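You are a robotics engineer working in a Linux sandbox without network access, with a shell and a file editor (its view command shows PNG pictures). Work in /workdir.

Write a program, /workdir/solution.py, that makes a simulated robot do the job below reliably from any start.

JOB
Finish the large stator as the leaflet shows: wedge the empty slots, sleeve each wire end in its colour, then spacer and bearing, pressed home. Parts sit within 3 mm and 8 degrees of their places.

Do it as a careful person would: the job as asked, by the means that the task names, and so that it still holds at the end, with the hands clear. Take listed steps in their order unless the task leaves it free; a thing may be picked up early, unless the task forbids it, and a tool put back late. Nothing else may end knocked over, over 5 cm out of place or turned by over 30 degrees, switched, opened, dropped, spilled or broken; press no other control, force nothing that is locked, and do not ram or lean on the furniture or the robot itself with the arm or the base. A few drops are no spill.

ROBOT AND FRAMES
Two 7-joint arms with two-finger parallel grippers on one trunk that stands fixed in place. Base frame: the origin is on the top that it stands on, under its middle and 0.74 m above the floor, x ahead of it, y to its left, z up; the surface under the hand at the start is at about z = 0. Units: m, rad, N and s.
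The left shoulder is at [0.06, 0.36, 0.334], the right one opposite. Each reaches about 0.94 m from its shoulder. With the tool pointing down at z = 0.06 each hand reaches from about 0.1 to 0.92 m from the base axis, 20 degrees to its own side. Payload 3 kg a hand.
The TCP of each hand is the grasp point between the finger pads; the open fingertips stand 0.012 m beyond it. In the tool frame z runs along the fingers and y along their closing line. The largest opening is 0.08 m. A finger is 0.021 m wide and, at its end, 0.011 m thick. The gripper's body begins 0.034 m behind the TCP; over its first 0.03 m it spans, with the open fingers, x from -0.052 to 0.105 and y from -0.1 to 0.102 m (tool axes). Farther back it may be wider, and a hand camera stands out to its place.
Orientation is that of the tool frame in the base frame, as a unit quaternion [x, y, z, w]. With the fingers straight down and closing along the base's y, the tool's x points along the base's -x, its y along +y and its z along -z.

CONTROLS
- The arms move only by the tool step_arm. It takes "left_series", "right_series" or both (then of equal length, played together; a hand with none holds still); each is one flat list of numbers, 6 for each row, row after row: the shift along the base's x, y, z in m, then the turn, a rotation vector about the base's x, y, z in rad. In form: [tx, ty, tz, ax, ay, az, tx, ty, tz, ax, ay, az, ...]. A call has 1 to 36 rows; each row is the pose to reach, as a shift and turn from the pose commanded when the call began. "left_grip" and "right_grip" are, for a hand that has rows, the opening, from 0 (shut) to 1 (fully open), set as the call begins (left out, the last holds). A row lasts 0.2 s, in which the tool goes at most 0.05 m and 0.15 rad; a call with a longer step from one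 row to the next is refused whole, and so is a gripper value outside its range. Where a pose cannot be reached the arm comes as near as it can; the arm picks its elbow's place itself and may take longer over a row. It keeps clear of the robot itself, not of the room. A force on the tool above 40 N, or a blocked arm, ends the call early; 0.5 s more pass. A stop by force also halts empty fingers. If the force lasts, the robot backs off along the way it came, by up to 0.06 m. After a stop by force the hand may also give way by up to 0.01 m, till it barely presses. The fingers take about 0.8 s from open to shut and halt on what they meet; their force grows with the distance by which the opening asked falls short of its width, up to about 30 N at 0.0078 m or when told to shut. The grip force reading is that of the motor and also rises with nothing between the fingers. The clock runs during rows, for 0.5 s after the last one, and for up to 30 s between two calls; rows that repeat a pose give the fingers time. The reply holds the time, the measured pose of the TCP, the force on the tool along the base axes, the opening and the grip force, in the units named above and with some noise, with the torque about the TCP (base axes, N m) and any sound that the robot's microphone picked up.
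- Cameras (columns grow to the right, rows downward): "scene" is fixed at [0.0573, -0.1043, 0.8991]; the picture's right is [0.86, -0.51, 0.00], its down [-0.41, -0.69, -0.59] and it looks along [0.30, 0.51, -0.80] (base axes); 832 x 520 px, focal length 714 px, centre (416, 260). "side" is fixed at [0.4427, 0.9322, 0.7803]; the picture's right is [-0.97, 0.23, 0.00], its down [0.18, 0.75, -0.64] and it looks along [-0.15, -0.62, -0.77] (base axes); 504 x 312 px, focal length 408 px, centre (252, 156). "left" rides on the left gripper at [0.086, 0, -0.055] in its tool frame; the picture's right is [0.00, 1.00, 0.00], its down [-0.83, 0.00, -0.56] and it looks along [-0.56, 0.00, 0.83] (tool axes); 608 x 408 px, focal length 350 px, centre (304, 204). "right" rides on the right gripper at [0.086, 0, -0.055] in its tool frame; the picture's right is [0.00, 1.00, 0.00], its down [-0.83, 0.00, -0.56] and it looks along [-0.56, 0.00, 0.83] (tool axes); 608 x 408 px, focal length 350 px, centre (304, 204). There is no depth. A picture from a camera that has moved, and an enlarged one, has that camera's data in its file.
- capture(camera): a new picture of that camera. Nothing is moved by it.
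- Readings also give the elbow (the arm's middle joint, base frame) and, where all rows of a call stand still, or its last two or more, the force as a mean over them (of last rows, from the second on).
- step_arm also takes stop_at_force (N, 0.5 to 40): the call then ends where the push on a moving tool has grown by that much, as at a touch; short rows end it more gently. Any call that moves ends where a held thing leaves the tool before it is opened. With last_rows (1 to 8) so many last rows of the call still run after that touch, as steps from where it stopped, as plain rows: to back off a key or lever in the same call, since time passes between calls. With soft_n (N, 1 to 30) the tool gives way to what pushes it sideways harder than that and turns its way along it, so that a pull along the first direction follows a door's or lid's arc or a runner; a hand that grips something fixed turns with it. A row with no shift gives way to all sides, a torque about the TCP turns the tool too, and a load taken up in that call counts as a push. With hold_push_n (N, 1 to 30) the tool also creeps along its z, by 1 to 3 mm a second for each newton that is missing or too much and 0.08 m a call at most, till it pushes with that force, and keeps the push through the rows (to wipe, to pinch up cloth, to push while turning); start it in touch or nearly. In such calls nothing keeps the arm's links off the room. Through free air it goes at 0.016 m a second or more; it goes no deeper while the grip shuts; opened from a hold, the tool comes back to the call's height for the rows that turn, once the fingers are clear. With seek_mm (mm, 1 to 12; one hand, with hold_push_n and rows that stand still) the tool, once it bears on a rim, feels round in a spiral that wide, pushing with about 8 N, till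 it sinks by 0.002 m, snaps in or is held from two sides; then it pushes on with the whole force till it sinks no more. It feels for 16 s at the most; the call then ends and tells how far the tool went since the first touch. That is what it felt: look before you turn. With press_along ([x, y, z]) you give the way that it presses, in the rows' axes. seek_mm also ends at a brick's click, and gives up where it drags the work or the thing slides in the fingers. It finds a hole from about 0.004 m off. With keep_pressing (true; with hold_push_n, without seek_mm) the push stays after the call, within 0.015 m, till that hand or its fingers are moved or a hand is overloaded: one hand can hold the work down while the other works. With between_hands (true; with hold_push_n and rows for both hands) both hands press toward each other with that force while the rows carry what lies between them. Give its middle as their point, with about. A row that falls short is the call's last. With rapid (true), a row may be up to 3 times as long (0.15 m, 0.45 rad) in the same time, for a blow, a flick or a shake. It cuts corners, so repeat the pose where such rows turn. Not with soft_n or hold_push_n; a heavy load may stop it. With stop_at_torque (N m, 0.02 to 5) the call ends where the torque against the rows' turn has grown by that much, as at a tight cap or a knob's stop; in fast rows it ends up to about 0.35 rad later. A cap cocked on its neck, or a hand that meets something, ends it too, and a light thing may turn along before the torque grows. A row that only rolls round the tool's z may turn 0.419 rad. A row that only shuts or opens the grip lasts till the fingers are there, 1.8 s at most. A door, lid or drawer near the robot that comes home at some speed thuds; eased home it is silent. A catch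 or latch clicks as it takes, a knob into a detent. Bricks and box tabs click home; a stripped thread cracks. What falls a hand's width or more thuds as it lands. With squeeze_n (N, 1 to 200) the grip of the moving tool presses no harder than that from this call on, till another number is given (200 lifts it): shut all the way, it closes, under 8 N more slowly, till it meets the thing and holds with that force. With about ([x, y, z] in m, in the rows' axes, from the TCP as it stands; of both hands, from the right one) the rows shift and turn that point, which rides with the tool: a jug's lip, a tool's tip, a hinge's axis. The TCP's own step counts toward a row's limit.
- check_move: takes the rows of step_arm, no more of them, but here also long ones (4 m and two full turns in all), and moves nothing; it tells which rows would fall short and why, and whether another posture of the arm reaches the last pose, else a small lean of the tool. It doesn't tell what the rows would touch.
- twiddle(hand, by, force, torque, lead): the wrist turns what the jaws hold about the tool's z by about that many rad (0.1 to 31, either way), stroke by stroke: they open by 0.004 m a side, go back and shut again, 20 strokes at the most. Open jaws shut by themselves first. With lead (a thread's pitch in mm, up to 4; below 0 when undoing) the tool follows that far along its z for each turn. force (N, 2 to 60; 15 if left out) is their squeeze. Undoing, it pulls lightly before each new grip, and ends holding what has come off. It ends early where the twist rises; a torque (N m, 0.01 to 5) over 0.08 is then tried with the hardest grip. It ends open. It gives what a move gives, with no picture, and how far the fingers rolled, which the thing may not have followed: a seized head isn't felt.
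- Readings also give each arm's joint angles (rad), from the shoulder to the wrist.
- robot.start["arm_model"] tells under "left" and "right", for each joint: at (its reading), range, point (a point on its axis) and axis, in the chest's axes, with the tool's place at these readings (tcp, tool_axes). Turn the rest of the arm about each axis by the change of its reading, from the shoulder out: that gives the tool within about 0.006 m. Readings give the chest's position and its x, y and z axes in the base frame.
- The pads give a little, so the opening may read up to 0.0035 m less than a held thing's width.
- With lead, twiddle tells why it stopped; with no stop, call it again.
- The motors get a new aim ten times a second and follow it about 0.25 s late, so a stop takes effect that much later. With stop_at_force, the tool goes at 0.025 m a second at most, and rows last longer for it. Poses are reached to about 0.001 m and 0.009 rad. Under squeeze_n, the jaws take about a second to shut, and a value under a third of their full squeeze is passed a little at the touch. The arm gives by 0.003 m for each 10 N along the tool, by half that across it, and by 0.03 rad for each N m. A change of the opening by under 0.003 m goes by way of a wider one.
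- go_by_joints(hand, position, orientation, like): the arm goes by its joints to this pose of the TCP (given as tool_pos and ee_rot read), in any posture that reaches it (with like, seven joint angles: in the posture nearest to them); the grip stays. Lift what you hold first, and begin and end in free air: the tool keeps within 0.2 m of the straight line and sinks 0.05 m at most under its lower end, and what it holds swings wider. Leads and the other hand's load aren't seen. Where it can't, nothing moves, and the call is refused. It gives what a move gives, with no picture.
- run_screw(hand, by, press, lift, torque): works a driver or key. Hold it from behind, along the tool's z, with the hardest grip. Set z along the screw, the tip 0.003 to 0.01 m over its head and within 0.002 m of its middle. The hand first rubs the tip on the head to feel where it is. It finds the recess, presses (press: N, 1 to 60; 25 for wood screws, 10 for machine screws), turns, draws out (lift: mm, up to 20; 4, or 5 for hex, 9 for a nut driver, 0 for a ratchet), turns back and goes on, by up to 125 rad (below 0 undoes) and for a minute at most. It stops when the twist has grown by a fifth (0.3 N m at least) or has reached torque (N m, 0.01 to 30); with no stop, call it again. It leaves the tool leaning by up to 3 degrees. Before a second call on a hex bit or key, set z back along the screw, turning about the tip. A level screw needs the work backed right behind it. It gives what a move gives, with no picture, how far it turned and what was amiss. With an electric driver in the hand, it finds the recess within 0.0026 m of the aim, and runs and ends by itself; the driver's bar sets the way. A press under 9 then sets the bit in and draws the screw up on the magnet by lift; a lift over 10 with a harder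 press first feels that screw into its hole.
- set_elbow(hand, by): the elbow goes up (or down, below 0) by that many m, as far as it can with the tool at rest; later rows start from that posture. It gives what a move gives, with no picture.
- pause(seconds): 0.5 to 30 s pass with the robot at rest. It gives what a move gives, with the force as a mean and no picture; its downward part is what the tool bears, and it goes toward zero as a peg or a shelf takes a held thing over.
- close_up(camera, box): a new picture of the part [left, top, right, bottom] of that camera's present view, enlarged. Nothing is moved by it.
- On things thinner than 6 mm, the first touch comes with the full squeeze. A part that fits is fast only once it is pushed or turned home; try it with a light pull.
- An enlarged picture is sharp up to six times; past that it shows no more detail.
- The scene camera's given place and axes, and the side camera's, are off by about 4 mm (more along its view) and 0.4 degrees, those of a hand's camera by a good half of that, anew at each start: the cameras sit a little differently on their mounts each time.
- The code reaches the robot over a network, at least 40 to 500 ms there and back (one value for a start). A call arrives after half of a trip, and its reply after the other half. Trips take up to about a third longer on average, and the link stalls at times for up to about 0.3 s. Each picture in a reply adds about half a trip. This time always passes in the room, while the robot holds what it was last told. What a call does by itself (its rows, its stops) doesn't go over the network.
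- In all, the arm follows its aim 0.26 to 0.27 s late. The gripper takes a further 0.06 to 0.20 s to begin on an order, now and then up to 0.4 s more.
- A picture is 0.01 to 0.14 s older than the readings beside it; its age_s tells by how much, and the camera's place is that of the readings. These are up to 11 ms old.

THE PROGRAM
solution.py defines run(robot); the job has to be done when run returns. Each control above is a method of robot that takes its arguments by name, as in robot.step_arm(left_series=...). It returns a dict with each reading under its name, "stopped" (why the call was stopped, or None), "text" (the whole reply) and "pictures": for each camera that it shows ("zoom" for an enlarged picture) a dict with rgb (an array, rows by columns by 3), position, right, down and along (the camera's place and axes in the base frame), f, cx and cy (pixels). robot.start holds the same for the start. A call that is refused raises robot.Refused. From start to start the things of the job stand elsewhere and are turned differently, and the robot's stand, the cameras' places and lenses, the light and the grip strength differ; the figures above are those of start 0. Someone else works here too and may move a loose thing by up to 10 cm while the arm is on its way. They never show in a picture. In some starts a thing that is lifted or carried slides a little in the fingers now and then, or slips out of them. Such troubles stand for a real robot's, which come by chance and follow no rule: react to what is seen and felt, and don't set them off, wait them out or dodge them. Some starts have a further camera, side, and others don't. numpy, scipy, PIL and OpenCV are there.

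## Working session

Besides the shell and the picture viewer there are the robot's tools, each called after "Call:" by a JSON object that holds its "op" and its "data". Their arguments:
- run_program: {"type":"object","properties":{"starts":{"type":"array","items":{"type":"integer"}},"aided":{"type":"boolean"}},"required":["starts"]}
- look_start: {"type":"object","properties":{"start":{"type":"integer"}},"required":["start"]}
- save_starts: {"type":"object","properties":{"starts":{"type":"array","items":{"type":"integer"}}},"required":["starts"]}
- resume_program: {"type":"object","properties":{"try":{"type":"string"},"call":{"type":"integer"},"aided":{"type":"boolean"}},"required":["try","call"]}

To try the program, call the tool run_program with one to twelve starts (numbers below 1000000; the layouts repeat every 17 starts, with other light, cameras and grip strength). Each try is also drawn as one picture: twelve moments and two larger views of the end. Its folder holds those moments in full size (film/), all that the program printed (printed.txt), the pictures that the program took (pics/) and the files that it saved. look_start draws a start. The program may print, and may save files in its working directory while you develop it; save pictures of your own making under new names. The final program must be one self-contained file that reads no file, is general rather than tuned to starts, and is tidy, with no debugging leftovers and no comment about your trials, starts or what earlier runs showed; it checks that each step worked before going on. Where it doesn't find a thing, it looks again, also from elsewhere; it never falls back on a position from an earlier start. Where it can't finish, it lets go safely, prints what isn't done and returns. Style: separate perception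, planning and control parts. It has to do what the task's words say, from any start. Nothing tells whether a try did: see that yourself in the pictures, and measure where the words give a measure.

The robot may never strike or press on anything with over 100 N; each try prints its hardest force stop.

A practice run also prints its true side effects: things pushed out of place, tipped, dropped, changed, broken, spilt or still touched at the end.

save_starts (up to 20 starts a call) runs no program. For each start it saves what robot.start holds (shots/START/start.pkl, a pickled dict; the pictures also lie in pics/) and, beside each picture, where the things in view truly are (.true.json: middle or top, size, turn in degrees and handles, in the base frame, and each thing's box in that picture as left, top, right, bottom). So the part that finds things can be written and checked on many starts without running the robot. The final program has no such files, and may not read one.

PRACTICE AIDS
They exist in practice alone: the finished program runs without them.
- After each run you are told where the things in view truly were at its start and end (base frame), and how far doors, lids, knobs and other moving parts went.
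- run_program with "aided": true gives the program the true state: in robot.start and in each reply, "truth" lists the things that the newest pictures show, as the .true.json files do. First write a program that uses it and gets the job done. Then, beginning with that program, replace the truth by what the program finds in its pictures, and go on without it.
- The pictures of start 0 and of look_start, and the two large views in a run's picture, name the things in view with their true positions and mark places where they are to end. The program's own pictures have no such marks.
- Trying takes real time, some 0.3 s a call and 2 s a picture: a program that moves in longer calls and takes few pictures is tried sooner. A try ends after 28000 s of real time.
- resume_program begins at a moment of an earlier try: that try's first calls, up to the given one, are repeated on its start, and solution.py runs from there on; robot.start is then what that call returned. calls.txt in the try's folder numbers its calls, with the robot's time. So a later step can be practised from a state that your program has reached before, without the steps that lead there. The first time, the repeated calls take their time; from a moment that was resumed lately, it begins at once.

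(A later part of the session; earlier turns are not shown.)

View /workdir/dev/ends_050.png

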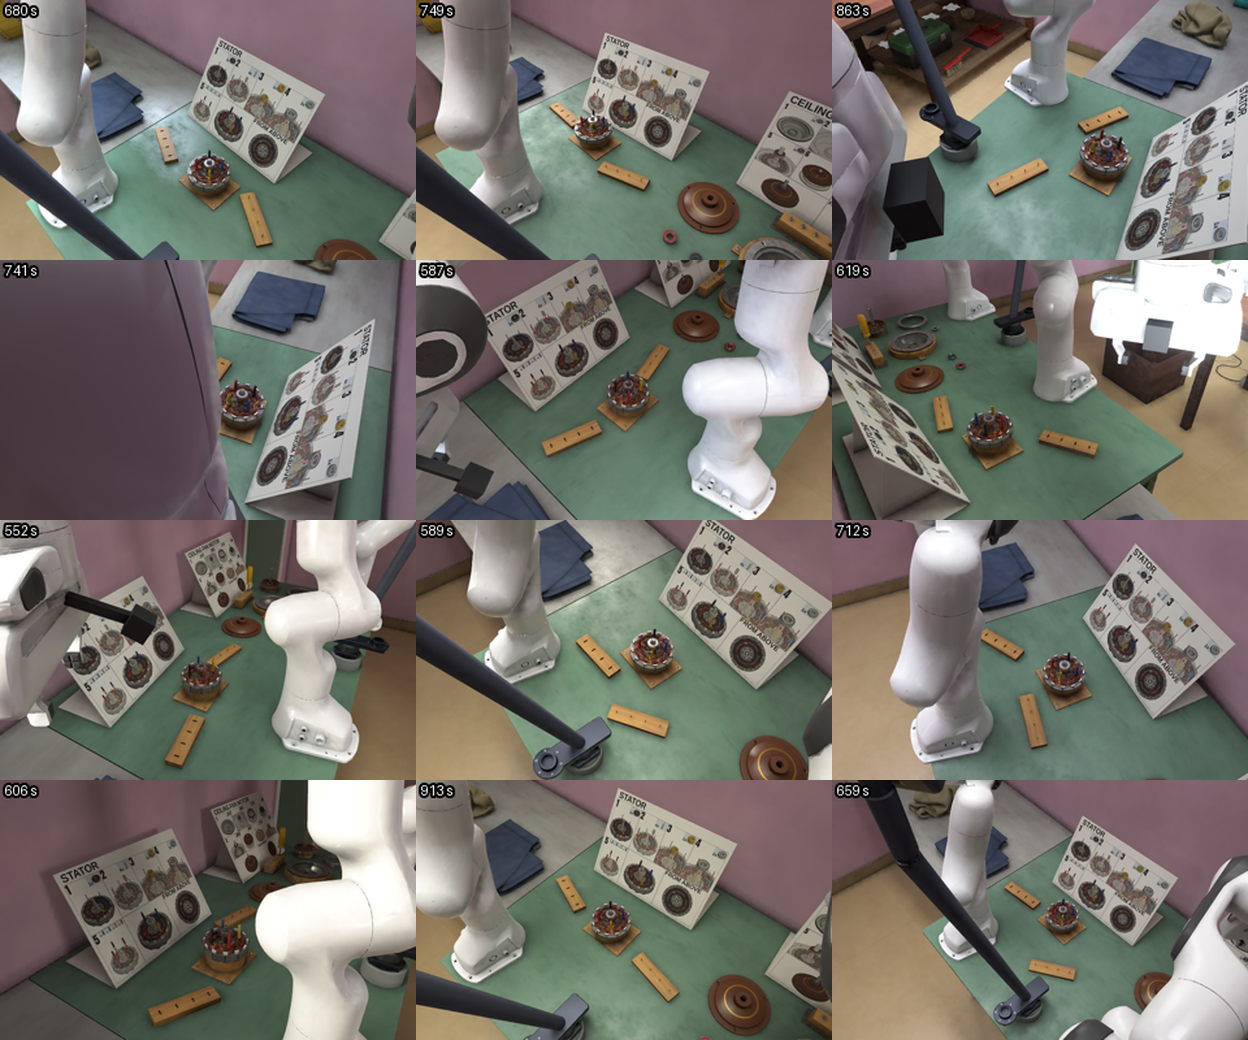

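```bash
cd /workdir; awk '/^def seat_state/{f=1} f{print; n++} n>24{exit}' solution.py; cmp solution.py runs/050_start92/solution.py && cmp solution.py runs/049_start81/solution.py && echo same-as-tested
```

```text
def seat_state(pictures, stator, seat):
    """What the pictures show of a seat.  Whether a ring is home cannot be seen."""
    shape, candidates = seat.shape, []
    play = grid(span(0.6 * MM, 0.3 * MM), span(0.6 * MM, 0.3 * MM), [0.0])
    for top in np.arange(shape.home, shape.entry + shape.length - MM, 0.5 * MM):
        frame = seat.pose(stator, top)
        views = views_of(pictures, shape, frame, min(top - shape.entry, WEDGE.length))
        share = np.mean([colour_share(picture, Part(shape, seat.colour, frame)) for picture in pictures])
        score = share * search_shifts(views, frame, play, 0.15 * MM)[0]
        candidates.append((score, 'home' if top < shape.home + 1.2 * MM else 'on'))
    score, state = best((score * (1 if state == 'home' else 0.8), state) for score, state in candidates)
    if score < (0.45 if shape is WEDGE else 0.2):
        return 'empty'
    return 'on' if shape in RINGS else state


# ==========================================================================
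# Planning: kinematics, free room, and the choice of hand, grasp and posture
# ==========================================================================

DOWN = pose(axes=np.diag([-1.0, 1.0, -1.0]))
FULL_OPENING = 0.08
TRAVEL_HEIGHT = 0.18        # of the TCP between strokes
SHORT_STROKE = 0.05
APPROACH, LETTING_GO = 10 * MM, 6 * MM      # by how much the fingers then stand wider than the part
same-as-tested
```

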